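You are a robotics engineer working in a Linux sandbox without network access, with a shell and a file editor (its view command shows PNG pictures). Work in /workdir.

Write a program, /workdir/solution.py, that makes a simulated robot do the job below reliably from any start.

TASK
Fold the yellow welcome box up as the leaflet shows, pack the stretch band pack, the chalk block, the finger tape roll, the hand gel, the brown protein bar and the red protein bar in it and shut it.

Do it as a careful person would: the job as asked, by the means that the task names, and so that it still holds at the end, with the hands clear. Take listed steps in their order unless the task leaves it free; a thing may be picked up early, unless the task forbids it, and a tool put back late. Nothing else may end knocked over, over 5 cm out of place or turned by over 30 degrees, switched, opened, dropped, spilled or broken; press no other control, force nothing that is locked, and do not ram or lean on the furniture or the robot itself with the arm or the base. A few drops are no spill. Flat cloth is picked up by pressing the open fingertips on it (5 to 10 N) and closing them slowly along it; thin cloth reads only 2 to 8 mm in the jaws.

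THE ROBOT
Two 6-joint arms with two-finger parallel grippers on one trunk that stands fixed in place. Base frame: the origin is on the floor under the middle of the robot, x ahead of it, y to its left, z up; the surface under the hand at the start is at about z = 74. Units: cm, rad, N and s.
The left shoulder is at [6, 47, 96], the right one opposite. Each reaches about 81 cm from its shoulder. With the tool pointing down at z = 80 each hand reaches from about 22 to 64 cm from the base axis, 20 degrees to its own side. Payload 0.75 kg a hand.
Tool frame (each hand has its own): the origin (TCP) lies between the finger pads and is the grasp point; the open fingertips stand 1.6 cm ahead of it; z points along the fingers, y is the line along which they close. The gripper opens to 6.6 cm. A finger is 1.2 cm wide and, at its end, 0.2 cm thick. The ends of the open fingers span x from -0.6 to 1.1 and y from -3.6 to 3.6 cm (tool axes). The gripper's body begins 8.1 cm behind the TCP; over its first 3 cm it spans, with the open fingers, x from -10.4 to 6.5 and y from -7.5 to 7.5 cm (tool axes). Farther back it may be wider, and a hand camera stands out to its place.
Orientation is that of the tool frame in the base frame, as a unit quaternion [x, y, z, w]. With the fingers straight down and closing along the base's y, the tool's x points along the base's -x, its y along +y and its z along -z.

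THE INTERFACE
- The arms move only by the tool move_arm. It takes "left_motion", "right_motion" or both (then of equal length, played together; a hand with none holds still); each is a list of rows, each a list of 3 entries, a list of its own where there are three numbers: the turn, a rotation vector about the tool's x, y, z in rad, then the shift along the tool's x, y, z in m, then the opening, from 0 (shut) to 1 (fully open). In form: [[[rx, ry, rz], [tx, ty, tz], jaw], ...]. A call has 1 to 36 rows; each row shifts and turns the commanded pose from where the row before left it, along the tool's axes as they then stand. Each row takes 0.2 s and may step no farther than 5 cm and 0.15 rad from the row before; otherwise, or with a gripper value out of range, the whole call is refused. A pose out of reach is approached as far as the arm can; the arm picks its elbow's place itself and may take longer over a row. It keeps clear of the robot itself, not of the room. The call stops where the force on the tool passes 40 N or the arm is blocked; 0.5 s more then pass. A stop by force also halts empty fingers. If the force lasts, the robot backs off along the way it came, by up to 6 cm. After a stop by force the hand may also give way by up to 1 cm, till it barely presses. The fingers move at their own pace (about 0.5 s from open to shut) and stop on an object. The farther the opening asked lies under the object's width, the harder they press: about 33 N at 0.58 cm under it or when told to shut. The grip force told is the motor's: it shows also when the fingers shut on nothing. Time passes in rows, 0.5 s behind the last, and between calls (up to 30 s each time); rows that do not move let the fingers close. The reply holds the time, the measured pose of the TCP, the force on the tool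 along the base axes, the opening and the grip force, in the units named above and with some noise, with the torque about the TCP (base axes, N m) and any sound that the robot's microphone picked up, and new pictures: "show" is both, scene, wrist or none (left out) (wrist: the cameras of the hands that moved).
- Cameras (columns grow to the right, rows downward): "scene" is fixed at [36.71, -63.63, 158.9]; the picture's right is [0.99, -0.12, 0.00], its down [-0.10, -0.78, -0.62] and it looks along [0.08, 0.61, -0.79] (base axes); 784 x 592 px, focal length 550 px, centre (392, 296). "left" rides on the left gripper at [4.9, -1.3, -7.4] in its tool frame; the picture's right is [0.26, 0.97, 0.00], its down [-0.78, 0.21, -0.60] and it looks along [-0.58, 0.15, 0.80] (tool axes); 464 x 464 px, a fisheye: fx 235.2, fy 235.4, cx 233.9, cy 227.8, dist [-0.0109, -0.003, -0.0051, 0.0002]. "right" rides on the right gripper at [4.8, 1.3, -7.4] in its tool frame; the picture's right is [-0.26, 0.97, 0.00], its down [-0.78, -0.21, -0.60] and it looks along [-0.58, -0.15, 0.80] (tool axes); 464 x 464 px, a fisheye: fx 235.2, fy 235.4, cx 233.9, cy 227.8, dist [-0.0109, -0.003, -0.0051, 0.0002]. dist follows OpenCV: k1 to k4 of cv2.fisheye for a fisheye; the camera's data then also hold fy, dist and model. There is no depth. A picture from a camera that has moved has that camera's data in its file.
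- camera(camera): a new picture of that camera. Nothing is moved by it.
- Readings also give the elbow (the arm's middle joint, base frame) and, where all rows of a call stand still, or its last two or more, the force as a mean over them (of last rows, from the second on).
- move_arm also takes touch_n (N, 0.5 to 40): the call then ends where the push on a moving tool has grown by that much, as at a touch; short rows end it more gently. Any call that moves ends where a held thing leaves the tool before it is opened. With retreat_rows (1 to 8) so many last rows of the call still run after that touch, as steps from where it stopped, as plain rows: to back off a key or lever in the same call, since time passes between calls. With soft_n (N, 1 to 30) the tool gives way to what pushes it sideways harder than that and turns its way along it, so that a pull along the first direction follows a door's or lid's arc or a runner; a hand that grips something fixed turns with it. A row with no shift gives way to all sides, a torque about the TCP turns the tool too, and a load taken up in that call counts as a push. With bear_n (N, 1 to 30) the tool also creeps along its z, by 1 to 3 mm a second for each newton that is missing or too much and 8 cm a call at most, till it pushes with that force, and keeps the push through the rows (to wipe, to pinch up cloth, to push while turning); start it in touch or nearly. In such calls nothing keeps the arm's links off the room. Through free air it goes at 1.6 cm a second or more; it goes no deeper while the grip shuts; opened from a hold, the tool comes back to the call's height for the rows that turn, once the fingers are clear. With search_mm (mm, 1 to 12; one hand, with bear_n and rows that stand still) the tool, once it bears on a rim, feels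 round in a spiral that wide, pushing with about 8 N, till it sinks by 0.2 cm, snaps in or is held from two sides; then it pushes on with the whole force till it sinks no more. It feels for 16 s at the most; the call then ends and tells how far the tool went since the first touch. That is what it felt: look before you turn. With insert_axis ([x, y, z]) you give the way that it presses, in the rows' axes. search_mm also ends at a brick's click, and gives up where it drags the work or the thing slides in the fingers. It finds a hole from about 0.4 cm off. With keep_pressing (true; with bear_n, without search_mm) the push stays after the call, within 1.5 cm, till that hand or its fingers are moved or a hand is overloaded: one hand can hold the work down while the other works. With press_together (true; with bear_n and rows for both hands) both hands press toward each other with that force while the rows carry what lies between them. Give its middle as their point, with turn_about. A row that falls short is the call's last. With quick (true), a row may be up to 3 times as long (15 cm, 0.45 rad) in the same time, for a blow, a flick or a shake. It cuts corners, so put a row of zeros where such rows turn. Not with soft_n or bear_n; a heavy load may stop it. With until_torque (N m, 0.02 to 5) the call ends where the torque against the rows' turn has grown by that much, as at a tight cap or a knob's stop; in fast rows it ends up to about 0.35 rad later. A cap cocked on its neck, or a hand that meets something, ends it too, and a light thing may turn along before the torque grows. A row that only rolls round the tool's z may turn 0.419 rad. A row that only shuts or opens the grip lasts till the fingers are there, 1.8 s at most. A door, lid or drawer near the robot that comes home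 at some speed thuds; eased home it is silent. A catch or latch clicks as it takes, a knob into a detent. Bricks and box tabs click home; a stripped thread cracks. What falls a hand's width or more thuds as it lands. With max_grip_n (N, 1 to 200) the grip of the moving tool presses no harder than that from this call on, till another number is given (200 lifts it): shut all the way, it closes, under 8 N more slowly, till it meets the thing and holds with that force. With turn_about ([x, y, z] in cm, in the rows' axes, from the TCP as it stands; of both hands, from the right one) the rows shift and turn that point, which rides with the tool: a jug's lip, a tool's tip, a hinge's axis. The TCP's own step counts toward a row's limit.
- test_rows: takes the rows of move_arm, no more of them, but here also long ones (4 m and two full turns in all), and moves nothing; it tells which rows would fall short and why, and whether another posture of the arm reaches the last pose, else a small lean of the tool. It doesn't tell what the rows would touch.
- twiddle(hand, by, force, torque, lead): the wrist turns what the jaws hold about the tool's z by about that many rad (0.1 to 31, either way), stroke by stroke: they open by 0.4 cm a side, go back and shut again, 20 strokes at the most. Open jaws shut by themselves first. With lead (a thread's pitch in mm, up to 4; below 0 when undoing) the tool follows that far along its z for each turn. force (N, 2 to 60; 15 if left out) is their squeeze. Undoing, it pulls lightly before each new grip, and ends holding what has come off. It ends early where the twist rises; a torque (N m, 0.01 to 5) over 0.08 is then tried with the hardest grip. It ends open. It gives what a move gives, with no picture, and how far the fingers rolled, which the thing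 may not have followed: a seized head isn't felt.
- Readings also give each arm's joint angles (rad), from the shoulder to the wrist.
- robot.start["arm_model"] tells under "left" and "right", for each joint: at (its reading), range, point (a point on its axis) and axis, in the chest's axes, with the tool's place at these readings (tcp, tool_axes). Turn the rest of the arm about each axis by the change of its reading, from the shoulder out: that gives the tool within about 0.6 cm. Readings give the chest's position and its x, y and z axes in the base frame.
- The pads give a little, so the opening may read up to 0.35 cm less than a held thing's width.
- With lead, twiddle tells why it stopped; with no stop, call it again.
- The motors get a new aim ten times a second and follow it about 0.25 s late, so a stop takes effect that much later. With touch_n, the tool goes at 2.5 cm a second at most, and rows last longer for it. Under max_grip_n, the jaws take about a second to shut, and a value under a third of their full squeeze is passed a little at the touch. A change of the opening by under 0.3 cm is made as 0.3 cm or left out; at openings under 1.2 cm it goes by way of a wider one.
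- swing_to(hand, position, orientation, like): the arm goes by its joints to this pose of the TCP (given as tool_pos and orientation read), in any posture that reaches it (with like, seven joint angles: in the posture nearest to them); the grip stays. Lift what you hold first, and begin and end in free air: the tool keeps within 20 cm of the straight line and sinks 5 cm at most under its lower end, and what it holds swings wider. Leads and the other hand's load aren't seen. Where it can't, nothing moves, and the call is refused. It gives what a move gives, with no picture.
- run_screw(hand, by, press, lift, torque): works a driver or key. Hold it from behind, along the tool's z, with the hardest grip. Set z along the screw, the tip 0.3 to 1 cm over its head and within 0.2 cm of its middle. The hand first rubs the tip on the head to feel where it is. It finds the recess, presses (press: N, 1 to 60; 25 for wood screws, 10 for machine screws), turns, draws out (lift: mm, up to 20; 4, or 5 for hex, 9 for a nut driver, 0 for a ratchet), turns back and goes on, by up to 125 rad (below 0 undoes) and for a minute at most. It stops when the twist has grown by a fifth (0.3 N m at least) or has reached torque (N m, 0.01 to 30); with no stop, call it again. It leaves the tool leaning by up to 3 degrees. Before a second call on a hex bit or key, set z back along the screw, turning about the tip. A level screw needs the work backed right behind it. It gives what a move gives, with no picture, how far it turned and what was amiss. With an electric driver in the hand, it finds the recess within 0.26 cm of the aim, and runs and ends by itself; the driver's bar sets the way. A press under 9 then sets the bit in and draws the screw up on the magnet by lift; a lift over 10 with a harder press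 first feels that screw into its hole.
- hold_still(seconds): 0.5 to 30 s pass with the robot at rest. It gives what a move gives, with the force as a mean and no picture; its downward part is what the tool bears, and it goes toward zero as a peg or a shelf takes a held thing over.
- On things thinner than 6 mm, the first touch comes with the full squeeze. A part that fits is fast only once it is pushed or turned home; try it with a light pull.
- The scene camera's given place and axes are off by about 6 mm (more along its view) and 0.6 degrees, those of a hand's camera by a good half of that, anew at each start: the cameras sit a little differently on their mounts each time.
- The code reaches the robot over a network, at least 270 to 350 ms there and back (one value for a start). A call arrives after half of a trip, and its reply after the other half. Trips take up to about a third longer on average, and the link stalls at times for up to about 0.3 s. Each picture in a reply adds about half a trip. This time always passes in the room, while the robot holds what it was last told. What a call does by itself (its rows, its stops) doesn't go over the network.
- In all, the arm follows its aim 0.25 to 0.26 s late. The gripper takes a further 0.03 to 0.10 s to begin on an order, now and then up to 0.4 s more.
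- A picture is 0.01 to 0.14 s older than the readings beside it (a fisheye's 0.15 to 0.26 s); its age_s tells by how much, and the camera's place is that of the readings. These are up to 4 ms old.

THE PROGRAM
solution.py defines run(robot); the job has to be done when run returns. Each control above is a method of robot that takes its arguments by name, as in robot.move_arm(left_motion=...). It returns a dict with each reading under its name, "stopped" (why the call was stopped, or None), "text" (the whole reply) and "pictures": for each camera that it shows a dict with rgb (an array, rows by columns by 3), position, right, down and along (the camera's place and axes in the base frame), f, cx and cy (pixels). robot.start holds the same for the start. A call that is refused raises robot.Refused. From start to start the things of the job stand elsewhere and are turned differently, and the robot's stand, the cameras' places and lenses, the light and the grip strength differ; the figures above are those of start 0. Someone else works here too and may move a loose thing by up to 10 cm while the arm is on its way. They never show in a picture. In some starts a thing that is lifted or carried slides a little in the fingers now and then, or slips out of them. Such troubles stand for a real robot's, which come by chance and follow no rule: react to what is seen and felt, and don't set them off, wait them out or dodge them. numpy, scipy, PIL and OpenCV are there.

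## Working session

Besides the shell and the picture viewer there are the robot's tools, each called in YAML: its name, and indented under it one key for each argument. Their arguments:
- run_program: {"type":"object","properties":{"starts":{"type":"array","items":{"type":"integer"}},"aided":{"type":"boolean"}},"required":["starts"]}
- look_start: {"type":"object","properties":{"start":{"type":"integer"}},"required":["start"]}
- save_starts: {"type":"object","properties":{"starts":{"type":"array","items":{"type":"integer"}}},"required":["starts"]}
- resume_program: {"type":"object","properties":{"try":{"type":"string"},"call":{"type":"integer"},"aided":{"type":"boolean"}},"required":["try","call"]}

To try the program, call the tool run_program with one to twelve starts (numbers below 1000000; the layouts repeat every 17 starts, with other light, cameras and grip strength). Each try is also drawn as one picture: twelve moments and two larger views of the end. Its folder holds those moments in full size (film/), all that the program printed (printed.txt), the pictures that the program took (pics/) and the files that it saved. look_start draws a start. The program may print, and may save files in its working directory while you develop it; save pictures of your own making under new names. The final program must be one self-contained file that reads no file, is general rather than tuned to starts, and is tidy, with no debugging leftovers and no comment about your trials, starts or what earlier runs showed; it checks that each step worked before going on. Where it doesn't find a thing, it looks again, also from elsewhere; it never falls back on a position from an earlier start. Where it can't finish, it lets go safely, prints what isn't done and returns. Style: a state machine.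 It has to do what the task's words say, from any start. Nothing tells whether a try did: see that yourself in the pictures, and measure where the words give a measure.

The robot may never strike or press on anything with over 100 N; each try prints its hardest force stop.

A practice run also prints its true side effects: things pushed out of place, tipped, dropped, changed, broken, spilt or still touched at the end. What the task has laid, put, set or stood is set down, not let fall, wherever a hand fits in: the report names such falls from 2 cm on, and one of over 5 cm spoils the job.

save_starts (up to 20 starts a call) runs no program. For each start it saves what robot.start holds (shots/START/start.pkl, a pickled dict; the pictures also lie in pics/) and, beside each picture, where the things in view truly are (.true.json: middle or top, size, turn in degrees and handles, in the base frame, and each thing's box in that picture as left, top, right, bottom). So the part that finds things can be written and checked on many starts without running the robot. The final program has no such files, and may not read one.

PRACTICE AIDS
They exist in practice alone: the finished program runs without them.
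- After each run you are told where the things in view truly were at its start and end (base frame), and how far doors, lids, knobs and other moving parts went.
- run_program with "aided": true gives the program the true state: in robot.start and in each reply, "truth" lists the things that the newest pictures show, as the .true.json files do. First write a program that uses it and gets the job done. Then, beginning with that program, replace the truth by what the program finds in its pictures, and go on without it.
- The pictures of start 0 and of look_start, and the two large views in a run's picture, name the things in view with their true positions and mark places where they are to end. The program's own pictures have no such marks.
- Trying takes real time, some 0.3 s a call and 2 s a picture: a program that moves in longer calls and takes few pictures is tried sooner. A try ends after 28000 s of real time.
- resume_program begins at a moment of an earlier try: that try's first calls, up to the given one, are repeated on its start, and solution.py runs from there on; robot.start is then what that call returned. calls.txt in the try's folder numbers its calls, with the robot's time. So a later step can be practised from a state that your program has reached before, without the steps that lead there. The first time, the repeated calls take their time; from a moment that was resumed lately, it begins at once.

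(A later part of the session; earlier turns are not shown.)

```bash
cd /workdir && sed -n 330,580p dev/hands.py
```

```text
        first_hinge, first_peak = (Hinge(self.box, 'rim'), 43) if name == 'front' else (Hinge(self.box, name), 36)

        def poses(*option, count):
            return self.sweep_poses(arm, name, peak, *option, count)

        def all_poses(*option, count):
            first, *rest = poses(*option, count=count)
            return [first] + [self.edge_pose(arm, first_hinge, *option, first_peak)] * flat + rest

        def dislike(along, tilt, lean, flip):
            return alongs.index(along) / 10 + abs(tilt - slant) / 20 + lean / 100 - flip / 10

        def unease(point, along, *_):
            edge, lift = hinge.point(along, hinge.width, 0), hinge.torque(90, 0) / hinge.width
            centre = ((point * hold - edge * lift) / (hold - lift) - self.box.p) @ self.box.R
            tipping = (PANELS[panel].normals @ centre[:2] - PANELS[panel].offsets).max()
            return abs((point - edge) @ hinge.axis) / 12 + max(0, tipping + 0.7)
        option = self.set_to_work(arm, product(alongs, (slant, 15), range(0, 46, 5), (1, -1)), all_poses, carried_by(name),
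                                  dislike, panel, unease, hold)
        felt = np.zeros(3)
        if flat:
            first_hinge = Hinge(self.box, 'rim' if name == 'front' else name)
            felt = self.start_flap(arm, first_hinge, option, first_peak)
            self.note_folds({name: np.degrees(0.9 / hinge.width)} | ({'inner': 18} if name == 'front' else {}))
        way = [pose._replace(p=pose.p + felt) for pose in poses(*option, count=15)]
        self.go(arm, way[0], step=1.5)
        self.go(arm, *way[1:], step=0.8)
        if press:
            self.go(arm, Pose(load=arm.load * (1 + press / np.linalg.norm(arm.load[:3]))))
        if dwell:
            self.rig.wait(dwell)
        self.note_folds({name: max(self.box.folds[name], rest_after(peak))})
        self.go(arm, *[raised(pose, 0.3) for pose in poses(*option, count=5)[:0:-1]], step=1.5)
        self.lift(arm)

    def ear_poses(self, name, angles, z, flip):
        """Poses in which the jaws hold an ear by its top edge as it goes round its upright hinge."""
        hinge = Hinge(self.box.folded({PANELS[name].parent: 88}), name)
        return [with_tip_at(tool_axes(z, y=hinge.radial(angle + 90) * flip), 0.0, 0, hinge.point(0, 3.6, angle) + UP * 1.1)
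                for angle in angles]

    def turn_ear(self, arm, name, peak):
        rest = self.box.folds[name]
        away = Hinge(self.box, name).middle - arm.kin.shoulder

        def poses(lean, flip, count):
            way = self.ear_poses(name, np.linspace(rest, peak, count), leaning(away, lean), flip)
            return [way[0]._replace(jaw=4.5)] + way
        lean, flip = self.set_to_work(arm, product(range(0, 16, 5), (-1, 1)), poses, carried_by(PANELS[name].parent),
                                      lambda lean, flip: lean / 12, 'base',
                                      lambda point, *_: np.linalg.norm(point - self.box.p) / 20, 28)
        way = poses(lean, flip, count=13)
        self.go(arm, way[0], step=2)
        self.grip_card(arm, way[1], name)
        self.go(arm, *way[2:], step=1.0)
        self.rig.wait(10)
        self.note_folds({name: rest_after(peak)})
        back = self.ear_poses(name, np.linspace(peak, rest_after(peak), 6), leaning(away, lean), flip)
        self.go(arm, *back, back[-1]._replace(jaw=3.0), rest=2, step=1.5, max_grip_n=200)
        self.lift(arm)

    def grip_card(self, arm, pose, name):
        self.go(arm, pose, rest=3, max_grip_n=20)
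        if not 0.1 < arm.opening < 0.8:
            raise Setback(f'the jaws miss the {name}')

    def roll_pose(self, arm, along, lean, total):
        """The inner finger stands the front wall up and rolls the inner wall over, the outer one behind the wall.

        At first it pushes close to the rim, so that the first of the rim's two creases takes its share of the bend.
        Halfway it draws the wall back a little, so that the sides can close behind it."""
        front, rest = Hinge(self.box, 'front'), self.box.folds['front']
        wall = min(total, np.interp(total, (162, 178, 190, 210), (91, 88, 88, 91)))
        box = self.box.folded({'front': wall, 'rim': min(total - wall, 90), 'inner': max(total - wall - 90, 0)})
        hinge, angle = Hinge(box, 'inner'), box.folds['inner']
        R, outer = front.tool(arm, -np.interp(total, (120, 175), (32, 0)), lean)
        radius = np.interp(total, (50, 88, 150, 180, 205, 243), (3.7, 1.1, 1.1, 0.95, 0.95, 3.7))
        point, push = hinge.point(along, radius, angle, CARD / 2), hinge.radial(angle + 90)
        tip = tip_against(R, -outer, point, push, hinge.radial(angle), np.interp(total, (50, 80), (1.6, 0)))
        span = (front.middle - tip) @ front.out + np.interp(total, (170, 215), (1.3, 0.25))
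        force = (-front.out * np.interp(total, (min(rest, 85), 91, 115, 135, 160, 178, 200), (0, 2, 5, 5, 2.5, -0.5, 0))
                 - UP * np.interp(total, (100, 130, 180, 205, 243), (0, 5, 10.5, 11.5, 8)))
        return with_tip_at(R, np.clip(span, 0, FULL_OPENING), -outer, tip, force)

    def stand_up_poses(self, arm, along, lean):
        """Poses in which the outer finger stands up a front wall that has been rolled once and has sprung open."""
        front, poses = Hinge(self.box, 'front'), []
        for angle, tilt, jaw in ((32, 45, 6.6), (50, 45, 6.6), (65, 40, 6.6), (80, 30, 6.0), (91, 25, 4.9), (91, 12, 4.7)):
            R, outer = front.tool(arm, -tilt, lean)
            poses.append(with_tip_at(R, jaw, outer, front.point(along, 4.3, angle, 0.3), front.radial(angle + 90) * 3 * (angle > 50)))
        return poses

    def roll_front(self, arm):
        """Roll the front wall over the ears till its tabs catch in their slots.

        A first stroke gives the rim its set. That wedges the wall between the sides, so it is let go before the second."""
        def poses(along, lean, count):
            if self.box.folds['inner'] > 45:
                return self.stand_up_poses(arm, along, lean)
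            totals = np.r_[np.linspace(self.box.folds['front'] - 8, 155, count), 135, 110, 90, 78, np.linspace(90, 190, count - 3)]
            return [self.roll_pose(arm, along, lean, total) for total in totals]
        option = self.set_to_work(arm, product((0, -2, 2), range(0, 21, 5)), poses, carried_by('front'),
                                  lambda along, lean: abs(along) / 10 + lean / 100, 'base',
                                  lambda point, along, _: np.abs((point - self.box(along, 0)) @ self.box.R) @ [1 / 8, 1 / 25, 0], 31)
        first, *way = poses(*option, count=15)
        self.go(arm, first)
        self.go(arm, *way, *[self.roll_pose(arm, *option, total) for total in (199, 208)], step=0.9)
        if arm.held_up > 0.9:
            raise Setback('the inner wall does not go down')
        self.lift(self.other(arm))
        self.rig.go(arm, *[self.roll_pose(arm, *option, total) for total in (217, 225, 234, 243)], step=0.9)
        self.clamp_front(arm)

    def clamp_front(self, arm):
        """With the jaws astride the front wall: squeeze the inner wall upright, and let it slip down in an ever lighter grip."""
        hinge = Hinge(self.box, 'front')
        self.note_folds(ROLLED_UP)
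        for _ in range(8):
            arm.rebase()
            tip = arm.p + arm.R[:, 2] * 1.6
            p = arm.p + hinge.out * ((hinge.middle - tip) @ hinge.out - 0.33) + UP * (TABLE + 1.3 - tip[2])
            self.rig.go(arm, Pose(p=p, jaw=arm.opening + 0.35 * (arm.jaw == 0), load=np.r_[-UP * 12, 0, 0, 0]), rest=2, step=0.4)
            arm.rebase()
            self.rig.go(arm, Pose(jaw=0.0), rest=6, max_grip_n=200)
            if arm.opening < 1.0:
                break
        arm.rebase()
        for grip, push in ((15, 20), (9, 15), (6, 12)):
            self.rig.go(arm, Pose(load=np.r_[-UP * push, 0, 0, 0]), rest=4, max_grip_n=grip)
        self.rig.go(arm, Pose(), Pose(jaw=FULL_OPENING), rest=1, max_grip_n=200)
        self.lift(arm)

    def clamp_again(self, arm):
        self.straddle_front(arm, self.box, 2.0)
        self.clamp_front(arm)

    def rim_pose(self, arm, force=0.0):
        """The pose in which the shut fingertips lie across the rim of the front wall."""
        away = 2 * level(self.box(0, 8) - arm.kin.shoulder) - self.box.R[:, 1] * np.sign(arm.kin.shoulder[1])
        R = tool_axes(leaning(away, 5), x=-away)
        return with_tip_at(R, 0.0, 0, self.box(0, 8.1, 5.85), leaning(away, 2.5) * force)

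    def press_rim(self, arm):
        """Press on the rim, so that the tabs go home."""
        self.travel(arm, above(self.rim_pose(arm), self.box))
        self.confirm(arm)
        pose = self.rim_pose(arm)
        self.go(arm, raised(pose, 1.2))
        self.rig.settle(arm)
        self.rig.go(arm, pose, self.rim_pose(arm, 22), step=0.5, rest=3)
        self.rig.go(arm, pose, raised(pose, 3))
        self.lift(arm)

    def pinch_poses(self, arm, angles, along, lean):
        """Poses in which the jaws hold the tuck flap as the lid and back wall rise by these angles."""
        poses = []
        for angle in angles:
            lid = min(angle * 0.6, 17)
            box = self.box.folded({'back': angle - lid * 0.75, 'lid': lid})
            R, _ = Hinge(box.folded({'back': 0}), 'lid').tool(arm, angle + box.folds['tuck'] - 90, lean)
            poses.append(with_tip_at(R, 0.0, 0, Hinge(box, 'tuck').point(along, 2.6, box.folds['tuck'])))
        return poses

    def lid_poses(self, arm, states):
        """Poses in which the shut fingers push on the lid's outside, for back wall and lid angles and depths from its edge."""
        away = level(level(self.box(0, -10) - arm.kin.shoulder) + self.box.R[:, 1])
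        poses = []
        for back, lid, depth in states:
            R = tool_axes(leaning(away, np.interp(back + lid, (40, 120), (35, 46))), x=-away)
            hinge = Hinge(self.box.folded({'back': back}), 'lid')
            point, push = hinge.point(0, hinge.width - depth, lid, CARD / 2), hinge.radial(lid + 90)
            tips = [tip_against(R, finger, point, push, hinge.radial(lid), depth) for finger in (-1, 1)]
            poses.append(with_tip_at(R, 0.0, 0, min(tips, key=lambda tip: tip @ push), push))
        return poses

    def behind(self, pose, distance):
        return Pose(pose.R, pose.p - self.box.R[:, 1] * distance, pose.jaw)

    def raise_back(self, arm):
        """Lift the lid by its tuck flap till a finger fits under it, then push it on till the back wall stands."""
        def pinch(along, lean, count):
            way = self.pinch_poses(arm, np.linspace(0, 64, count), along, lean)
            return [way[0]._replace(jaw=5.0)] + way
        option = self.set_to_work(arm, product((0, 3), range(0, 31, 10)), pinch, carried_by('back'),
                                  lambda along, lean: along / 10 + lean / 100, 'base',
                                  lambda point, *_: np.linalg.norm(point - self.box(0, 3)) / 8, 16,
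                                  self.box.folded({'back': 90, 'lid': 22}))
        if self.box.folds['back'] < 12:
            way = pinch(*option, count=9)
            self.go(arm, way[0]._replace(p=way[0].p - way[0].R[:, 2] * 4), way[0], step=2)
            self.grip_card(arm, way[1], 'tuck flap')
            self.go(arm, *way[2:], step=1.5)
            self.go(arm, *way[8:3:-1], way[4]._replace(jaw=5.0), rest=2, max_grip_n=200)
            self.note_folds({'back': 18, 'lid': 0})
            self.lift(arm)
        way = self.lid_poses(arm, [(10, 0, 1), (20, 2, 1.5), (30, 5, 2.5), (45, 8, 3.5), (60, 10, 6), (75, 12, 8), (88, 13, 8), (90, 17, 8)])
        self.travel(arm, self.behind(way[0], 6))
        self.go(arm, *way, step=1.5)
        self.rig.wait(3)
        self.note_folds({'back': 45, 'lid': 0})
        self.go(arm, *way[:1:-1], self.behind(way[2], 7), step=2.5)

    def brace_pose(self, end, height):
        """The pose in which the open fingertips touch the front (1) or back (-1) wall from outside."""
        outward = self.box.R[:, 1] * end
        R = tool_axes(leaning(-outward, 47), x=outward)
        return Pose(R, self.box(0, end * 8.8, height) - R @ np.array([-0.1, 0, 1.6]), FULL_OPENING)

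    def corner_pose(self, lid, tuck, push=0.0, hover=0.0):
        """The pose in which one fingertip lies on the lid and the other on the tuck flap, astride their crease."""
        hinge = Hinge(self.box.folded({'back': 90, 'lid': lid}), 'tuck')
        upper, lower = hinge.point(0, -2.6, 0, CARD / 2 + hover), hinge.point(0, 2.6, tuck, CARD / 2)
        R = tool_axes(np.cross(unit(upper - lower), hinge.axis), x=-self.box.R[:, 0])
        force = hinge.radial(tuck + 90) * push + hinge.up * (hover < 0.5)
        return Pose(R, (upper + lower) / 2 - R @ lowest_corner(R), np.linalg.norm(upper - lower), np.r_[force, 0, 0, 0])

    def tuck_lid_in(self, front, rear):
        """One hand brings the lid over; the other takes it by its corner and leads the tuck flap in behind the front wall."""
        self.travel(front, self.behind(raised(self.brace_pose(1, 3.2), 6), -2))
        self.confirm(front)
        brace = self.brace_pose(1, 3.2)
        self.go(front, self.behind(brace, -1), self.behind(brace, -0.1), step=1.5)
        low = min(self.box.folds['back'] - 10, 28)
        way = self.lid_poses(rear, [(low, 0, 2.5), (45, 8, 3.5), (60, 18, 5), (75, 28, 6), (86, 38, 7), (90, 48, 7), (90, 55, 8), (90, 61, 8)])
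        self.travel(rear, self.behind(way[0], 6))
        self.note_folds({'back': 90, 'lid': 61})
        self.go(rear, *way, step=1.5)
        tuck = self.box.folds['tuck']
        corner = self.corner_pose(62, tuck, hover=0.8)
        self.go(front, self.behind(raised(brace, 3), -5), self.behind(raised(corner, 3), -9), self.behind(raised(corner, 3), -2))
        self.go(front, corner, self.corner_pose(65, tuck + 4, 0.5, 0.3), step=1)
        brace = self.brace_pose(-1, 1.5)
        self.go(rear, self.behind(raised(way[-1], 2), 6), self.behind(raised(brace, 5), 5), self.behind(brace, 2))
        self.go(rear, brace, step=0.7)
        states = [(66, 90, 2.5), (67, 112, 5), (73, 112, 5), (79, 112, 5), (81, 85, 0)]
        way = [self.corner_pose(*state) for state in states]
        self.go(front, *way, self.behind(raised(way[-1], 1), -2), self.behind(raised(way[-1], 5), -3), step=0.6)
        self.note_folds({'back': 88, 'lid': 83, 'tuck': 90})
        self.go(rear, self.behind(brace, 3), self.behind(raised(brace, 9), 7))

    def press_lid(self, arm):
        """Press the lid down with one finger till the other one rests on the front wall; tells whether it got there."""
        def pose(force=0.0):
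            return touching(tool_axes(-UP, x=-self.box.R[:, 0]), self.box(0, 6.7, 5.8), 3.0, force=-UP * force)
        self.travel(arm, above(pose(), self.box))
        self.go(arm, raised(pose(), 2.6))
        self.go(arm, pose(), pose(8), step=0.6, rest=2)
        down = arm.held_up < 0.9
        self.note_folds({'back': 88, 'lid': 92})
        self.lift(arm)
        return down
```

```bash
cd /workdir && cat dev/job.py dev/packer.py
```

```text
SIDES_PLACE, FRONT_PLACE, PACKING_PLACE = (42.5, -5, -18), (40.3, -4.8, 11), (41, 3.5, 0)
FAR_WING_PLACE, NEAR_WING_PLACE = (42, 7, -3), (43.5, 7.6, 3.5)
EAR_ORDER = ('far back ear', 'near back ear', 'far front ear', 'near front ear')
TRIES, SETBACKS = 5, 25


class Job:
    """The state machine: each state does one step, checks it, and gives the state that follows."""

    def __init__(self, robot):
        self.robot = robot
        self.hands = Packer(robot)
        self.left, self.right = self.hands.left, self.hands.right
        self.state = self.find_blank
        self.peaks = {'far side': 143, 'near side': 143, 'front': 100, 'tuck': 112, 'far wing': 155, 'near wing': 156}
        self.calibrated = self.locked = False
        self.unsure = None

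    @property
    def folds(self):
        return self.hands.box.folds

    def run(self):
        in_a_row = in_all = 0
        while self.state:
            try:
                if in_a_row:
                    self.recover()
                self.state, in_a_row = self.state(), 0
            except (Setback, self.robot.Refused, ValueError, cv2.error) as trouble:
                in_a_row, in_all = in_a_row + 1, in_all + 1
                print(f'{self.state.__name__}: {trouble}')
                if in_a_row >= TRIES or in_all == SETBACKS:
                    self.state = None if self.state == self.give_up else self.give_up
                    in_a_row = TRIES - 2

    def let_go(self):
        hands = self.hands
        if hands.set_down:
            hands.rig.go(self.left, Pose(jaw=0.0), rest=3)
            hands.put_down(self.left)
        for arm in sorted(hands.rig.arms, key=lambda arm: arm is hands.holder):
            if arm.jaw < 1 and arm.opening > 0.1:
                hands.rig.go(arm, Pose(jaw=3.0), rest=2, max_grip_n=200)
            hands.lift(arm)

    def recover(self):
        """Get both hands clear and look afresh."""
        self.let_go()
        self.hands.overviews.clear()
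        self.hands.placed = None
        if self.calibrated and self.state != self.give_up:
            self.hands.survey(*(self.unsure or (self.left, 0, 2)))

    def find_blank(self):
        hands = self.hands
        view = View(self.robot.camera(camera='scene')['pictures']['scene'])
        found = search_box(view, flat_box(40, -8, 0), 27, 180)
        box, agreement, _ = fit_outline(view, found, (2, 2, 0.3, 0.01, 0.01, 0.15), (12, 9, 7, 5, 4, 4))
        if agreement < 0.45:
            hands.park(self.left)
            hands.park(self.right)
            raise Setback('the blank is not to be seen')
        hands.box = flat_box(*box.p[:2], box.yaw)
        return self.calibrate

    def calibrate(self):
        try:
            self.hands.calibrate()
        except Setback:
            self.find_blank()
            raise
        self.calibrated = True
        return self.crease_sides

    def crease(self, arm, name, alongs, panel, wanted, seen_from, **how):
        """Fold a flap and see that it stays folded far enough; if not, the next try takes it farther."""
        self.unsure = (arm, *seen_from, [name])
        self.hands.fold_flap(arm, name, alongs, panel, self.peaks[name], **how)
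        self.hands.survey(*self.unsure)
        if self.folds[name] < wanted:
            self.peaks[name] += min((wanted + 3 - self.folds[name]) * 1.3, 8) * (self.folds[name] > wanted - 25)
            raise Setback(f'the {name} springs back too far')
        self.unsure = None

    def crease_sides(self):
        for name, arm, u in (('far side', self.right, 4), ('near side', self.left, -4)):
            if self.folds[name] < 79:
                self.hands.place(SIDES_PLACE)
                self.crease(arm, name, [3, 5, 0], 'base', 79, (u, 0), press=6, dwell=10)
                return self.crease_sides
        return self.turn_ears

    def turn_ears(self):
        for name in EAR_ORDER:
            if self.folds[name] < 80:
                arm = self.right if 'back' in name else self.left
                self.hands.place(FRONT_PLACE)
                self.unsure = (arm, 0, 0, [name])
                self.hands.turn_ear(arm, name, 150)
                self.hands.locate(self.hands.view(arm), [name])
                if self.folds[name] < 80:
                    raise Setback(f'the {name} is not turned in')
                self.unsure = None
                return self.turn_ears
        return self.raise_front

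    def raise_front(self):
        self.hands.place(FRONT_PLACE)
        self.crease(self.left, 'front', [0, 2, -2], 'base', 25, (0, 8), slant=20)
        return self.roll_front

    def roll_front(self):
        if self.folds['front'] < 25:
            return self.raise_front
        if self.folds['front'] < 80:
            self.unsure = (self.left, 0, 6, ['front'], [dict(self.folds), ROLLED_UP, SPRUNG_OPEN, HALF_ROLLED])
            if not self.hands.lies_near(FRONT_PLACE, 3.5):
                self.hands.place(FRONT_PLACE)
            self.hands.roll_front(self.left)
            self.hands.survey(*self.unsure)
            if self.folds['front'] < 80:
                raise Setback('the front wall springs open again')
        return self.lock_front

    def lock_front(self):
        """The tabs click home in their slots; till they have, the rim is pressed and the wall squeezed."""
        hands = self.hands
        if self.folds['front'] < 80:
            return self.roll_front
        hands.note_folds(ROLLED_UP)
        for step in (hands.press_rim, hands.clamp_again, hands.press_rim):
            if hands.rig.clicks < 2:
                step(self.left)
        if hands.rig.clicks < 2:
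            raise Setback('the front wall is not locked')
        self.locked, self.unsure = True, None
        return self.crease_lid_flaps

    def crease_lid_flaps(self):
        for name, alongs, wanted, seen_from, hold, dwell in (('tuck', [3, 5, 1], 55, (0, -26), 32, 3),
                                                             ('far wing', [-1.8, 0], 88, (3, -22), 28, 10),
                                                             ('near wing', [1.8, 0], 88, (-3, -22), 28, 10)):
            if self.folds[name] < wanted:
                self.hands.place(NEAR_WING_PLACE if name == 'near wing' else FAR_WING_PLACE)
                self.crease(self.right, name, alongs, 'lid', wanted, seen_from, hold=hold, dwell=dwell)
                return self.crease_lid_flaps
        return self.raise_back

    def raise_back(self):
        hands = self.hands
        if self.folds['back'] < 12:
            hands.place(PACKING_PLACE)
        self.unsure = (self.left, 0, 0, ['back'])
        hands.raise_back(self.right)
        hands.park(self.right)
        hands.survey(*self.unsure)
        if self.folds['back'] < 25:
            raise Setback('the back wall does not stay up')
        self.unsure = None
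        return self.pack

    def pack(self):
        hands = self.hands
        for thing in THINGS:
            if thing not in hands.packed:
                lying, views = hands.seek(self.left, thing)
                if hands.make_room(self.left, thing, lying, PACKING_PLACE):
                    lying, views = hands.seek(self.left, thing)
                hands.carry(self.left, thing, lying, views)
                if not hands.is_packed(self.left, thing):
                    raise Setback(f'the {thing.name} does not lie at its place in the box')
                hands.packed.append(thing)
                return self.pack
        return self.shut_lid

    def shut_lid(self):
        hands = self.hands
        self.unsure = (self.left, 0, 3, ['back', 'lid', 'back', 'lid'])
        if self.folds['lid'] < 5:
            hands.survey(self.left, 0, 2, ['back'])
        if self.folds['back'] + self.folds['lid'] < 160:
            hands.place(PACKING_PLACE)
            hands.tuck_lid_in(self.left, self.right)
        down = hands.press_lid(self.left)
        hands.rig.wait(5)
        hands.survey(*self.unsure)
        if not down or self.folds['back'] + self.folds['lid'] < 175:
            raise Setback('the lid does not stay shut')
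        return self.finish

    def finish(self):
        self.hands.park(self.left)
        self.hands.park(self.right)
        print('The box is folded, packed and shut.')

    def give_up(self):
        missing = [thing.name for thing in THINGS if thing not in self.hands.packed]
        print('Not done:', '; '.join(['the box is not folded up'] * (not self.locked)
                                     + [f'the {name} is not packed' for name in missing] + ['the lid is not shut']))
        self.hands.park(self.left)
        self.hands.park(self.right)


def run(robot):
    Job(robot).run()


LOOKOUTS = ((-6, 25), (9, 25), (0, 2), (-10, 12), (15, 12), (0, 33), (19, 24), (16, 0), (-14, 0))


class Packer(Folder):
    """Finding the things, and carrying them into the box."""

    def __init__(self, robot):
        super().__init__(robot)
        self.overviews, self.first_places, self.last_held = {}, {}, {}
        self.packed = []
        self.set_down = None

    def patches(self, view, thing, floor, misfit):
        return [lying for lying in find_thing(view, self.left.table_tint, thing, floor) if lying.misfit < misfit]

    def seen_again(self, view, thing, lying, misfit):
        return next((seen for seen in self.patches(view, thing, lying.p[2], misfit) if apart(seen.p, lying.p) < 2.0), None)

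    def supports(self, point):
        """The heights at which a thing may lie flat at this place, the lowest first."""
        u, v, _ = (point - self.box.p) @ self.box.R
        return [TABLE] if abs(u) > 10.6 or abs(v) > 8.6 else [TABLE + CARD, TABLE + CARD + LAYER]

    def seek(self, arm, thing):
        """Look for a thing in front of the box, then around and in it; closer pictures must agree.

        One that has been handled may have fallen askew, and is looked for first where the jaws last were at it."""
        handled = thing in self.last_held
        spots = [tuple((self.last_held[thing] - self.box.p) @ self.box.R)[:2]] if handled else []
        for spot in (*spots, *LOOKOUTS):
            if spot not in self.overviews:
                self.overviews[spot] = self.view_down(arm, self.box(*spot), 17)
            for rough in self.patches(self.overviews[spot], thing, TABLE + handled, 4.5 if spot in spots else 2.0 + handled)[:2]:
                if handled and spot in spots and apart(rough.p, self.last_held[thing]) > 14:
                    continue
                lying, views = (self.range_on if handled else self.look_closer)(arm, thing, rough)
                if lying:
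                    return lying, [*views, *self.overviews.values()]
        raise Setback(f'the {thing.name} is not to be seen')

    def view_over(self, arm, point):
        return self.view_down(arm, point * [1, 1, 0] + UP * TABLE - level(point - arm.kin.shoulder) * 4, 15)

    def look_closer(self, arm, thing, rough):
        view = self.view_over(arm, rough.p)
        return self.seen_again(view, thing, rough, 1.2), [view]

    def range_on(self, arm, thing, rough):
        """Where a thing lies and how high, from two pictures."""
        middle = rough.p - self.box.R[:, 1] * 4 * (len(self.supports(rough.p)) > 1)
        views = [self.view_over(arm, middle + self.box.R[:, 0] * aside) for aside in (5, -5)]
        pairs = [pair for floor in TABLE + np.arange(-0.4, 5, 0.2)
                 for pair in product(*[self.patches(view, thing, floor, 5.0) for view in views])
                 if max(apart(seen.p, rough.p) for seen in pair) < 3.5]
        pair = min(pairs, key=lambda pair: apart(pair[0].p, pair[1].p) + (pair[0].misfit + pair[1].misfit) / 10, default=None)
        if pair is None or apart(pair[0].p, pair[1].p) > 1.0:
            return None, views
        lying = min(pair, key=lambda seen: seen.misfit)._replace(p=(pair[0].p + pair[1].p) / 2)
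        for floor in self.supports(lying.p):
            if abs(lying.p[2] - floor) < 0.7 or lying.p[2] < floor < TABLE + 1:
                return lying._replace(p=np.r_[lying.p[:2], floor]), views
        return lying, views

    def room_beside(self, box, lying, thing):
        """How wide the gap is between a box and a thing outside it, and the way from the thing to the box."""
        middle = (lying.p - box.p) @ box.R
        way = box.R @ np.r_[middle[:2].clip([-10.8, -8.8], [10.8, 8.8]) - middle[:2], 0]
        half = np.abs(unit(way) @ spin(UP, lying.heading))[:2] @ thing.size[:2] / 2
        return np.linalg.norm(way) - half, unit(way)

    def make_room(self, arm, thing, lying, place):
        """Slide the box away from a thing that lies too close to it, or back if it is far from its place."""
        home = flat_box(*place, self.box.folds)
        goal = self.box if self.lies_near(place, 6.5) else home
        gap, way = self.room_beside(goal, lying, thing)
        if self.supports(lying.p) == [TABLE] and gap < 3.2:
            aside = goal.p + way * (4.5 - gap) - home.p
            goal = flat_box(*(home.p + unit(aside) * min(np.linalg.norm(aside), 5.5))[:2], goal.yaw, goal.folds)
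        if apart(goal.p, self.box.p) < 1.2:
            return False
        self.haul(arm, goal)
        self.overviews.clear()
        return True

    def carry(self, arm, thing, lying, views):
        self.first_places.setdefault(thing, lying)
        width = thing.size[1]
        room = Room(views, arm.table_tint, self.box, thing, lying)

        def poses(turn, flip, lean, play, shift):
            return [grasp_pose(lying, turn, lean, min(width + play, FULL_OPENING), shift),
                    grasp_pose(slot_in(self.box, thing), flip, lean, width + 0.6, shift)]

        def dislike(turn, flip, lean, play, shift):
            pick = poses(turn, flip, lean, play, shift)[0]
            roll = 1 + level(pick.R[:, 0]) @ level(pick.p - arm.kin.shoulder)
            body = balls(arm, [pick])[0]
            fingers, hand = room.for_fingers(body[:FINGER_BALL_COUNT]), body[FINGER_BALL_COUNT:][:6]
            sunk = np.minimum(-room.for_hand(hand), TABLE + 9 - hand[:, 2] + hand[:, 3])
            return (abs(lean - 10) / 40 + roll / 3 + (roll > 1.6) / 2 + flip / 360 - play * 1.4 + abs(shift) / 2.5
                    - min(*fingers, 0.5) / 2 - min(*fingers[:2], 0) * 2 + max(*sunk, 0) / 2)
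        shifts = np.array([0, -0.2, 0.2, -0.39, 0.39]) * thing.size[0] if thing.symmetry == 180 else [0]
        options = product(range(0, 360, thing.symmetry), (0, 180), range(-30, 31, 5), (1.5, 0.8), shifts)
        option = choose(dislike, candidates(arm, options, poses, self.box, far=max(FAR_LIMIT, lying.p[0] + 4)))
        self.travel(arm, above(poses(*option)[0], self.box))
        seen = self.seen_again(self.view(arm), thing, lying, lying.misfit * 2 + 1)
        if seen is None:
            raise Setback(f'the {thing.name} has moved')
        twist = (seen.heading - lying.heading + thing.symmetry / 2) % thing.symmetry - thing.symmetry / 2
        lying = Lying(seen.p, lying.heading + twist * (thing.symmetry >= 90), lying.misfit)
        pick = poses(*option)[0]
        self.pick_up(arm, thing, lying, pick)
        if abs(arm.opening - width) > 0.6 or lying.p[2] not in self.supports(lying.p):
            self.lay_flat(arm, thing, min(lying.p[2] - self.supports(lying.p)[0], 2.5))
            raise Setback(f'the {thing.name} lay askew')
        self.travel(arm, above(poses(*option)[1], self.box)._replace(jaw=0.0))
        view = self.view(arm)
        if abs(arm.opening - width) > 0.8:
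            raise Setback(f'the {thing.name} has slipped out of the jaws')
        self.locate(view)
        put = poses(*option)[1]
        self.set_down = (thing, put._replace(p=put.p - self.slide(arm, view, thing, pick, lying)))
        self.put_down(arm)

    def pick_up(self, arm, thing, lying, pose):
        self.hover(arm, pose)
        if self.seen_again(self.view(arm), thing, lying, lying.misfit * 2 + 3) is None:
            raise Setback(f'the {thing.name} has moved')
        self.last_held.setdefault(thing, pose.p)
        for stage in (raised(pose, 0.7), pose):
            self.go(arm, stage, step=0.9)
            if arm.held_up > 0.65:
                raise Setback(f'a finger does not get down beside the {thing.name}')
        self.go(arm, Pose(jaw=0.0), rest=3, max_grip_n=thing.squeeze)
        self.set_down = (thing, pose)
        if not thing.size[2] - 0.6 < arm.opening < thing.size[1] + 1.0:
            raise Setback(f'the jaws miss the {thing.name}')

    def lay_flat(self, arm, thing, hang):
        """Put a thing that hangs askew in the jaws back where it first lay, the hand tilted so that it comes to lie flat."""
        def poses(turn, bank):
            R, p, jaw, _ = grasp_pose(self.first_places[thing], turn, 0, FULL_OPENING)
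            R = spin(R[:, 0], bank) @ R
            return [Pose(R, p + UP * (1.5 + hang / 2) + level(R[:, 2]) * thing.size[1] / 2, jaw)]
        option = choose(lambda *option: (poses(*option)[0].R[:, 0] - poses(*option)[0].R[:, 2]) @ (U + V) / 2,
                        candidates(arm, product((0, 180), (-42, 42)), poses, self.box))
        pose = poses(*option)[0]._replace(jaw=0.0)
        self.go(arm, raised(above(Pose(*arm.aim, 0.0), self.box), hang))
        self.travel(arm, raised(above(pose, self.box), hang))
        self.set_down = (thing, pose)
        self.put_down(arm, FULL_OPENING)

    def slide(self, arm, view, thing, pick, lying):
        """How far a held thing has slid along the jaws."""
        held = arm.p + arm.R @ ((lying.p - pick.p) @ pick.R)
        along = level(arm.R[:, 0])
        for seen in self.patches(view, thing, held[2], 0.8)[:1]:
            if 0.8 < np.linalg.norm(seen.p - held) < 3:
                return along * ((seen.p - held) @ along)
        return np.zeros(3)

    def hover(self, arm, pose):
        self.go(arm, above(pose, self.box), above(pose, self.box, 0.4))
        self.rig.settle(arm)

    def put_down(self, arm, play=0.7):
        """Set what the jaws hold down at the place meant for it, and let go."""
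        thing, pose = self.set_down
        pose = pose._replace(jaw=0.0)
        if arm.opening > 1 and np.linalg.norm(arm.p - pose.p) > 1:
            if apart(arm.p, pose.p) > 4 or arm.lost:
                self.travel(arm, above(pose, self.box))
            self.hover(arm, pose)
            self.go(arm, pose, step=0.9)
        self.set_down, self.last_held[thing] = None, arm.p
        self.rig.go(arm, Pose(jaw=min(arm.opening + play, FULL_OPENING)), rest=1)
        self.rig.go(arm, above(Pose(*arm.aim), self.box), Pose(jaw=FULL_OPENING), step=2, max_grip_n=200)

    def is_packed(self, arm, thing):
        """Whether a thing lies at its place, and clear of where the lid's wings come down."""
        slot = slot_in(self.box, thing)
        for view_of in (self.view, lambda arm: self.view_over(arm, slot.p - self.box.R[:, 1] * 4)):
            for seen in self.patches(view_of(arm), thing, slot.p[2], 1.5):
                u, v, _ = (seen.p - slot.p) @ self.box.R
                if abs(u) < 1.3 and abs(v) < 1.8 and abs(thing.slot[0] + u) + thing.size[1] / 2 < 9.5:
                    return True
        return False
```

resume_program:
  try: "086_start132"
  call: 23
  aided: true

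```text
start 132: the program ran to its end; ended at 495 s after 166 calls; force stops 0; side effects: wb box is still touched; picture: runs/100_start132/film.png
truly, at the start (base frame, cm): yellow welcome box middle [40.7, -0.6, 74.1], turned -170.0 degrees; stretch band pack middle [47.5, 32.7, 75.0], turned -12.0 degrees; yellow welcome box inside top [40.7, -0.8, 74.3], turned -170.0 degrees; chalk block middle [47.0, 25.0, 75.1], turned -93.0 degrees; finger tape roll middle [56.8, 32.7, 75.2], turned -96.0 degrees; hand gel middle [59.8, 21.4, 75.0], turned -12.0 degrees; brown protein bar middle [33.4, 25.0, 74.9], turned 11.0 degrees; red protein bar middle [33.7, 34.6, 74.9], turned 9.0 degrees; yellow welcome box right side middle [27.4, -2.9, 74.1], turned to 0.0 degrees (shut 90.0, open 0.0); yellow welcome box right front ear middle [25.5, 8.2, 74.1], turned to -0.0 degrees (shut 90.0, open 0.0); star collar middle [45.5, 46.0, 74.9], turned -56.0 degrees; dumbbell bar middle [36.5, 52.0, 76.1], turned 89.0 degrees; small yellow plate middle [56.5, 40.5, 78.6], turned 0.0 degrees; medium green plate middle [56.5, 44.9, 79.6], turned 0.0 degrees; yellow welcome box right back ear middle [29.4, -14.0, 74.1], turned to 0.0 degrees (shut 90.0, open 0.0); yellow welcome box front wall middle [38.7, 10.7, 74.1], turned to -0.0 degrees (shut 90.0, open 0.0)
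truly, at the end (base frame, cm): yellow welcome box middle [40.3, -4.9, 74.1], turned -169.0 degrees; stretch band pack middle [47.5, 32.7, 75.0], turned -12.0 degrees; yellow welcome box inside top [40.3, -5.1, 74.3], turned -169.0 degrees; chalk block middle [47.0, 25.0, 75.1], turned -93.0 degrees; hand gel middle [59.8, 21.4, 75.0], turned -12.0 degrees; brown protein bar middle [33.4, 25.0, 74.9], turned 11.0 degrees; yellow welcome box back wall middle [42.4, -16.2, 74.1], turned to 0.2 degrees (shut 90.0, open 0.0); yellow welcome box right back ear middle [34.2, -14.5, 76.9], turned to 90.1 degrees (shut 90.0, open 0.0); yellow welcome box left back ear middle [49.4, -11.7, 77.0], turned to 89.3 degrees (shut 90.0, open 0.0); yellow welcome box right side middle [29.7, -6.9, 76.9], turned to 88.9 degrees (shut 90.0, open 0.0); yellow welcome box inner wall middle [37.5, 9.5, 80.6], turned to 15.1 degrees (shut 90.0, open 0.0); yellow welcome box left front ear middle [46.4, 4.7, 77.0], turned to 89.8 degrees (shut 90.0, open 0.0); yellow welcome box wall top middle [37.8, 7.9, 78.0], turned to 3.2 degrees (shut 90.0, open 0.0); yellow welcome box front wall middle [38.3, 5.6, 76.0], turned to 41.4 degrees (shut 90.0, open 0.0); yellow welcome box left side middle [50.8, -2.9, 76.9], turned to 88.7 degrees (shut 90.0, open 0.0); yellow welcome box right front ear middle [31.1, 1.9, 77.0], turned to 89.1 degrees (shut 90.0, open 0.0)
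truly, parts that move: yellow welcome box right side turns from 90 (shut) to 0 (open) degrees: 0 at the start, 0 to 150.3 on the way, 88.9 at the end; yellow welcome box right front ear turns from 90 (shut) to 0 (open) degrees: -0 at the start, -42.2 to 149.6 on the way, 89.1 at the end; yellow welcome box right back ear turns from 90 (shut) to 0 (open) degrees: 0 at the start, -42.1 to 151.3 on the way, 90.1 at the end; yellow welcome box front wall turns from 90 (shut) to 0 (open) degrees: -0 at the start, -0.1 to 86.1 on the way, 41.4 at the end; yellow welcome box right lid wing turns from 90 (shut) to 0 (open) degrees: 0 at the start, 0 to 0.6 on the way, 0.5 at the end; yellow welcome box lid flap turns from 90 (shut) to 0 (open) degrees: 0 at the start, 0 to 0.5 on the way, 0.5 at the end; yellow welcome box lid turns from 90 (shut) to 0 (open) degrees: 0 at the start, 0 to 0.1 on the way, 0 at the end; yellow welcome box back wall turns from 90 (shut) to 0 (open) degrees: -0 at the start, -0.1 to 0.2 on the way, 0.2 at the end
```

```bash
cd /workdir && cat sh.sh && cat dev/dbg.py | head -130 && ./sh.sh 100_start132 60 200
```

```text
#!/bin/bash
cut -c1-${3:-210} runs/$1*/dbg.txt | sed 's/ [fn][bf]e=[-0-9]*//g; s/ [fn]s=[0-9]*//g' | grep -v 'set_to_work [lr]' | head -${2:-40}

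import pickle, copy, traceback, time
np.set_printoptions(precision=2, suppress=True, linewidth=200)
LOG=[]; TRUTH={}; MARKS={}; BASE=[0]; DBG={}; OUT=[]; COUNT=[0]
_print=print
def log(*a,end='\n'): OUT.append(' '.join(str(np.round(x,2) if isinstance(x,float) else x) for x in a)+end)
def print(*a):
    import sys
    e=sys.exc_info()[1]
    log('!!',N(),*a); _print(N(),*a)
    if isinstance(e,(ValueError,cv2.error)): log(traceback.format_exc()); _print('EXC',traceback.format_exc()[-600:])
def short(n): return n.replace('yellow welcome box','').strip().replace('right ','near ').replace('left ','far ').replace('wall top','rim').replace(' wall','').replace('lid flap','tuck').replace('lid ','')
def N(): return '#%d'%(BASE[0]+COUNT[0])
class Counted:
    def __init__(s,r): s.r=r; s.start=r.start; s.Refused=r.Refused
    def __getattr__(s,k):
        f=getattr(s.r,k)
        def call(**kw):
            if SHOW[0] and k=='move_arm': kw['show']='scene' if SHOW[0]=='scene' and 'show' not in kw else 'both'
            COUNT[0]+=1; reply=f(**kw)
            if 'truth' in reply: TRUTH.update({short(t['name']):t for t in reply['truth']})
            return reply
        return call
SHOW=[False]; JOB=[None]
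_take=Rig.take
def _t(self,reply):
    r=_take(self,reply); h=JOB[0].hands
    LOG.append(dict(reply,n=BASE[0]+COUNT[0],box=(h.box.R,h.box.p,dict(h.box.folds)),aim={a.name:a.aim for a in self.arms},cal={a.name:(a.offset,a.camera_shift,a.camera_turn,a.table_tint) for a in self.arms}))
    if reply['stopped']: print('STOP',reply['stopped'][:130])
    for l in reply['text'].split('\n'):
        if 'heard' in l: log(N(),l[-110:])
        if 'out of reach' in l: print(l[-110:])
    return r
Rig.take=_t
_move=Rig.move
def _m(self,ways,**o):
    r=_move(self,ways,**o)
    who=[f.name for f in traceback.extract_stack() if f.name not in('_m','go','move','<module>')][-1]
    if who not in('travel','picture','lift','settle','hover','_tr'):
        log(N(),who,*['%s d %s F %s op %.2f'%(a.name[0],a.p-a.aim[1],np.round(a.force),a.opening) for a in ways],tru() if SHOW[0] else '')
    return r
Rig.move=_m
def tru():
    t={short(t['name']):t for t in JOB[0].hands.rig.reply.get('truth',[])}; b=t.get('')
    return 'T %s %s'%(b and '%.1f %.1f %.0f/%d'%(*b['centre'][:2],(b['yaw']+360)%360-180,b['tilt']),' '.join('%s=%.0f'%(''.join(w[0] for w in k.split()) if ' ' in k else k,v['now']) for k,v in sorted(t.items()) if 'now' in v and abs(v['now'])>0.7))
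_fit=fit_outline
def fit_outline(*a,**k):
    r=_fit(*a,**k); DBG.setdefault('q',[]).append(round(r[1],2)); return r
_locate=Hands.locate
def _l(s,view,folds=(),shapes=({},)):
    DBG['q']=[]
    try: return _locate(s,view,folds,shapes)
    finally: b=s.box; log(N(),'  V',b.p[:2],'%.1f'%b.yaw,'q',*DBG['q'],{k:round(b.folds[k]) for k in list(folds)+['inner']*(len(shapes)>1)},tru())
Hands.locate=_l
_lsq=least_squares
def least_squares(*a,**k):
    r=_lsq(*a,**k); DBG['cal']=r.cost; return r
_cal=Hands.calibrate
def _c(s):
    DBG['q']=[]
    try: _cal(s)
    finally: log(N(),'cal',DBG.get('cal'),*DBG['q'],s.box.p,s.box.yaw,tru())
Hands.calibrate=_c
_choose=choose
def choose(dislike,*groups):
    t0=time.process_time(); v=_choose(dislike,*groups); k=0; sp=[]
    for g in groups:
        n=len(g[0].option); sp+=[c.spare for c in g if list(c.option)==v[k:k+n]][:1]; k+=n
    who=traceback.extract_stack()[-2].name
    if who not in('view_down',): log(N(),'  choose',who,v,np.array(sp),'%.1fs'%(time.process_time()-t0))
    return v
def _show(tag,thing,r):
    t=TRUTH.get(thing.name)
    log(N(),'  '+tag,thing.name[:6],r and (np.round(r.p,1).tolist(),round(r.heading),round(float(r.misfit),1)),'T',t and (t['centre'],t['yaw'],t.get('tilt')))
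_again=Packer.seen_again
def _li(s,view,thing,lying,misfit):
    r=_again(s,view,thing,lying,misfit); _show('I',thing,r); return r
Packer.seen_again=_li
_range=Packer.range_on
def _ra(s,arm,thing,rough):
    r=_range(s,arm,thing,rough); _show('S',thing,r[0]); return r
Packer.range_on=_ra
_isp=Packer.is_packed
def _ip(s,arm,thing):
    r=_isp(s,arm,thing); t=TRUTH.get(thing.name); b=TRUTH.get('')
    if t and b: log(N(),'  P',thing.name[:6],r,'off',np.round((np.array(t['centre'])-b['centre'])@spin(UP,b['yaw']+180)-[*thing.slot[:2],0],1),'yaw',(t['yaw']-b['yaw'])%180,'tilt',t.get('tilt'))
    return r
Packer.is_packed=_ip
DROPS={}
_travel=Hands.travel
def _tr(s,arm,pose):
    who=traceback.extract_stack()[-2].name
    if who=='carry' and s.set_down and DROPS.get(s.set_down[0].name[:3]):
        v=DROPS[s.set_down[0].name[:3]].pop(0); rows=arm.rows
        def cut(way,step,turn):
            out=[]
            for p in way:
                (R0,p0)=arm.aim; n=1+int(np.linalg.norm(p.p-p0)/1.0); w=rotvec(R0.T@p.R)
                for t in np.arange(1,n+1)/n:
                    q=Pose(R0@rot(w*t),p0+(p.p-p0)*t,0.0)
                    if q.p[2]>TABLE+9.5 and ((q.p-s.box.p)@s.box.R)[1]<v:
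                        out+=rows([q],step,turn); arm.jaw=6.6; return out+rows([Pose(p=q.p+unit(p.p-p0)*1.5)],step,turn)+rows([Pose()],step,turn)
                out+=rows([p],step,turn)
            return out
        arm.rows=cut
        try: _travel(s,arm,pose)
        except Setback: pass
        finally: del arm.rows
        raise Setback('DROPPED at v=%.1f'%v)
    return _travel(s,arm,pose)
Hands.travel=_tr
def mark(job,name):
    h=job.hands; k=name; i=1
    while k in MARKS: i+=1; k='%s%d'%(name,i)
    MARKS[k]=copy.deepcopy(dict(call=BASE[0]+COUNT[0],truth=TRUTH,box=(h.box.R,h.box.p,dict(h.box.folds)),holder=h.holder and h.holder.name,clicks=h.rig.clicks,
        ease=h.ease,placed=h.placed,packed=[t.name for t in h.packed],state=name,job={k:v for k,v in job.__dict__.items() if k not in('robot','hands','left','right','state','unsure')},
        arms=[({k:v for k,v in a.__dict__.items() if k!='kin'},a.kin.__dict__) for a in h.rig.arms]))
    log('== MARK',k,N(),'t=%.0f'%h.rig.reply.get('time_s',0))
def restore(robot,m):
    job=object.__new__(Job); h=job.hands=object.__new__(Packer); g=h.rig=object.__new__(Rig); job.robot=g.robot=robot; g.reply=robot.start; arms=[]
    for d,k in m['arms']:
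        a=object.__new__(Arm); a.__dict__.update(d); a.kin=object.__new__(Kinematics); a.kin.__dict__.update(k); arms.append(a)
    g.arms=tuple(arms); g.left,g.right=h.left,h.right=job.left,job.right=arms; h.box=Box(*m['box']); TRUTH.update(m['truth']); BASE[0]=m['call']
    h.holder=m['holder'] and getattr(h,m['holder']); g.clicks=m['clicks']; h.ease=m['ease']; h.placed=m.get('placed'); h.packed=[t for t in THINGS if t.name in m['packed']]; h.overviews={}; h.set_down=None; h.first_places={}; h.last_held={}
    job.__dict__.update(m['job']); job.unsure=None; job.peaks.setdefault('front',100); job.state=getattr(job,{'crease_rim':'raise_front'}.get(m['state'],m['state'])); JOB[0]=job
    return job
def resume(robot,run,name): return restore(robot,pickle.load(open('/workdir/runs/%s/marks.pkl'%run,'rb'))[name])
def _wrap(name):
    f=getattr(Job,name)
    def g(self):
== MARK crease_sides #23 t=61
#23   choose drag [10, -30] [3.74] 0.0s
#25   choose drag [10, -30] [3.74] 0.0s
#27   V [40.47 -0.29] 10.6 q 0.99 {} T 40.7 -0.6 10/0 
#28 drag l d [-0.1  -0.1  -0.08] F [-4.  4.  2.] op 0.00 r d [-0.14 -0.28 -0.26] F [-5. -4.  2.] op 0.00 
#29 drag l d [-0.05 -0.14  0.17] F [-2.  3. 14.] op 0.00 r d [ 0.03 -0.16  0.12] F [-3. -4. 17.] op 0.00 
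#30 drag l d [-0.54 -0.41  0.12] F [-10.   5.  12.] op 0.00 r d [-0.02 -0.11  0.11] F [9. 4. 9.] op 0.00 
#31 drag l d [-0.07  0.08 -0.16] F [ 8. -7. -1.] op 0.00 r d [-0.07 -0.01 -0.06] F [ 0. -1. -5.] op 0.00 
#33   V [42.67 -6.49] -19.1 q 0.99 {} T 42.9 -7.0 -20/0 rim=1
#33   choose drag [10, -30] [3.57] 0.0s
#34   choose drag [10, -30] [3.74] 0.0s
#36   V [42.77 -6.58] -19.1 q 0.93 {} T 42.9 -7.0 -20/0 rim=1
#37 drag l d [-0.13  0.1   0.04] F [-6.  7.  2.] op 0.00 r d [ 0.12 -0.07 -0.07] F [-4. -3.  2.] op 0.00 
#38 drag l d [-0.02 -0.1   0.18] F [ 4. -3. 13.] op 0.00 r d [0.32 0.04 0.14] F [-2. -1. 12.] op 0.00 
#39 drag l d [-0.19  0.43  0.09] F [ 6. -9.  6.] op 0.00 r d [0.08 0.3  0.09] F [-4. -6. 10.] op 0.00 
#40 drag l d [-0.07  0.2  -0.21] F [ 7. -6. -2.] op 0.00 r d [ 0.07 -0.01 -0.08] F [ 0. -0. -4.] op 0.00 
#42   V [42.19 -3.9 ] -17.4 q 0.98 {} T 42.5 -4.3 -18/0 rim=1
#42   choose drag [10, -30] [3.74] 0.0s
#43   choose drag [10, -30] [3.74] 0.0s
#45   V [42.26 -3.96] -17.3 q 0.97 {} T 42.5 -4.3 -18/0 rim=1
#46 drag l d [-0.26  0.34 -0.26] F [-6.  5.  1.] op 0.00 r d [ 0.   -0.23 -0.19] F [-4. -3.  2.] op 0.00 
#47 drag l d [-0.08  0.15  0.16] F [-5.  4. 14.] op 0.00 r d [ 0.12 -0.2   0.11] F [-5. -4. 18.] op 0.00 
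#48 drag l d [ 0.1  -0.02  0.1 ] F [-6. 10. 12.] op 0.00 r d [ 0.02 -0.28  0.1 ] F [4. 6. 7.] op 0.00 
#49 drag l d [-0.03 -0.03 -0.26] F [ 6. -8. -2.] op 0.00 r d [ 0.16 -0.07 -0.22] F [-1. -1. -2.] op 0.00 
#51   V [42.64 -5.36] -18.6 q 0.99 {} T 42.9 -5.8 -19/0 rim=1
#51   choose set_to_work [3, 10, 25, 1, 10, 28, 30, 0] [2.38 3.13] 0.3s
#56   V [42.74 -5.44] -18.7 q 0.98 {} T 42.9 -5.8 -19/0 rim=1
#57 start_flap r d [-0.11 -0.32 -0.14] F [-11.  -6.   2.] op 6.60 
#59 start_flap r d [0.08 0.01 0.11] F [-6. -5.  9.] op 6.56 
#60 start_flap r d [0.06 0.17 0.05] F [12.  2. -1.] op 6.60 
#61 start_flap r d [-0.12  0.06  0.03] F [26.  3.  4.] op 6.60 l d [-0.05  0.09  0.16] F [-1. -0. 33.] op 0.00 
#62 start_flap r d [-0.33  0.03  0.2 ] F [18. -0.  1.] op 6.60 
#63 start_flap r d [ 0.03 -0.02 -0.04] F [-10.  -5.   2.] op 6.60 l d [-0.15  0.11  0.15] F [ 3. -5. 30.] op 0.00 
#64 fold_flap r d [ 0.08 -0.42 -0.01] F [ 0. -2.  9.] op 6.56 
#65 fold_flap r d [ 0.59 -0.17  0.52] F [ 5.  0. 12.] op 6.60 
#66 fold_flap r d [ 0.41 -0.1   0.29] F [13.  2. 13.] op 6.60 
#68 fold_flap r d [-0.16 -0.15 -0.01] F [-8. -5.  2.] op 6.60 
#71   V [42.48 -5.33] -19.2 q 0.87 0.87 {'far side': 90} T 42.6 -5.8 -20/0 rim=1
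== MARK crease_sides2 #71 t=163
#71   choose set_to_work [3, 10, 20, 1, 53, 40, 60, 15] [1.87 1.46] 10.3s
#77   V [42.42 -5.68] -19.4 q 0.96 {} T 42.7 -5.8 -20/0 rim=1
#78 start_flap l d [-0.33  0.25 -0.1 ] F [-3.  6.  3.] op 6.60 
#80 start_flap l d [ 0.07 -0.01  0.17] F [-5. 12. 14.] op 6.60 
#81 start_flap l d [-0.08 -0.17  0.03] F [-13.  13.   8.] op 6.60 
#82 start_flap l d [0.06 0.08 0.04] F [-19.  15.  15.] op 6.60 r d [-0.05  0.18  0.16] F [ 7.  4. 25.] op 0.00 
#83 start_flap l d [ 0.05 -0.17 -0.01] F [-19.  12.   7.] op 6.60 
#84 start_flap l d [ 0.21 -0.11  0.1 ] F [ 5. -6. -4.] op 6.60 r d [0.04 0.1  0.16] F [ 1. -0. 29.] op 0.00 
#85 fold_flap l d [ 0.04  0.09 -0.03] F [-6. 11. 14.] op 6.60 
#86 fold_flap l d [0.01 0.03 0.75] F [-10.  13.  14.] op 6.60 
#87 fold_flap l d [ 0.17 -0.02  0.48] F [-9.  7. 15.] op 6.60 
#89 fold_flap l d [ 0.12  0.03 -0.13] F [ 6. -7. -3.] op 6.60 
#92   V [42.56 -6.45] -19.2 q 0.74 0.78 {'near side': 96} T 42.9 -6.1 -19/0 rim=1
== MARK crease_sides3 #92 t=225
== MARK turn_ears #92 t=225
#92   choose drag [10, -30] [2.7] 0.0s
#93   choose drag [10, -30] [3.74] 0.0s
#96   V [42.82 -5.58] -18.8 q 0.99 {} T 42.9 -6.0 -19/0 rim=1
#97 drag l d [0.02 0.44 0.15] F [-7.  6.  1.] op 0.00 r d [-0.14  0.04 -0.02] F [-3. -3.  2.] op 0.00 
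#98 drag l d [0.2  0.32 0.16] F [-6.  6. 14.] op 0.00 r d [-0.01  0.13  0.11] F [-2. -2. 17.] op 0.00 
#99 drag l d [-0.09  0.13  0.16] F [ 8. -6.  7.] op 0.00 r d [-0.04  0.37  0.14] F [-12.  -1.  14.] op 0.00 
```

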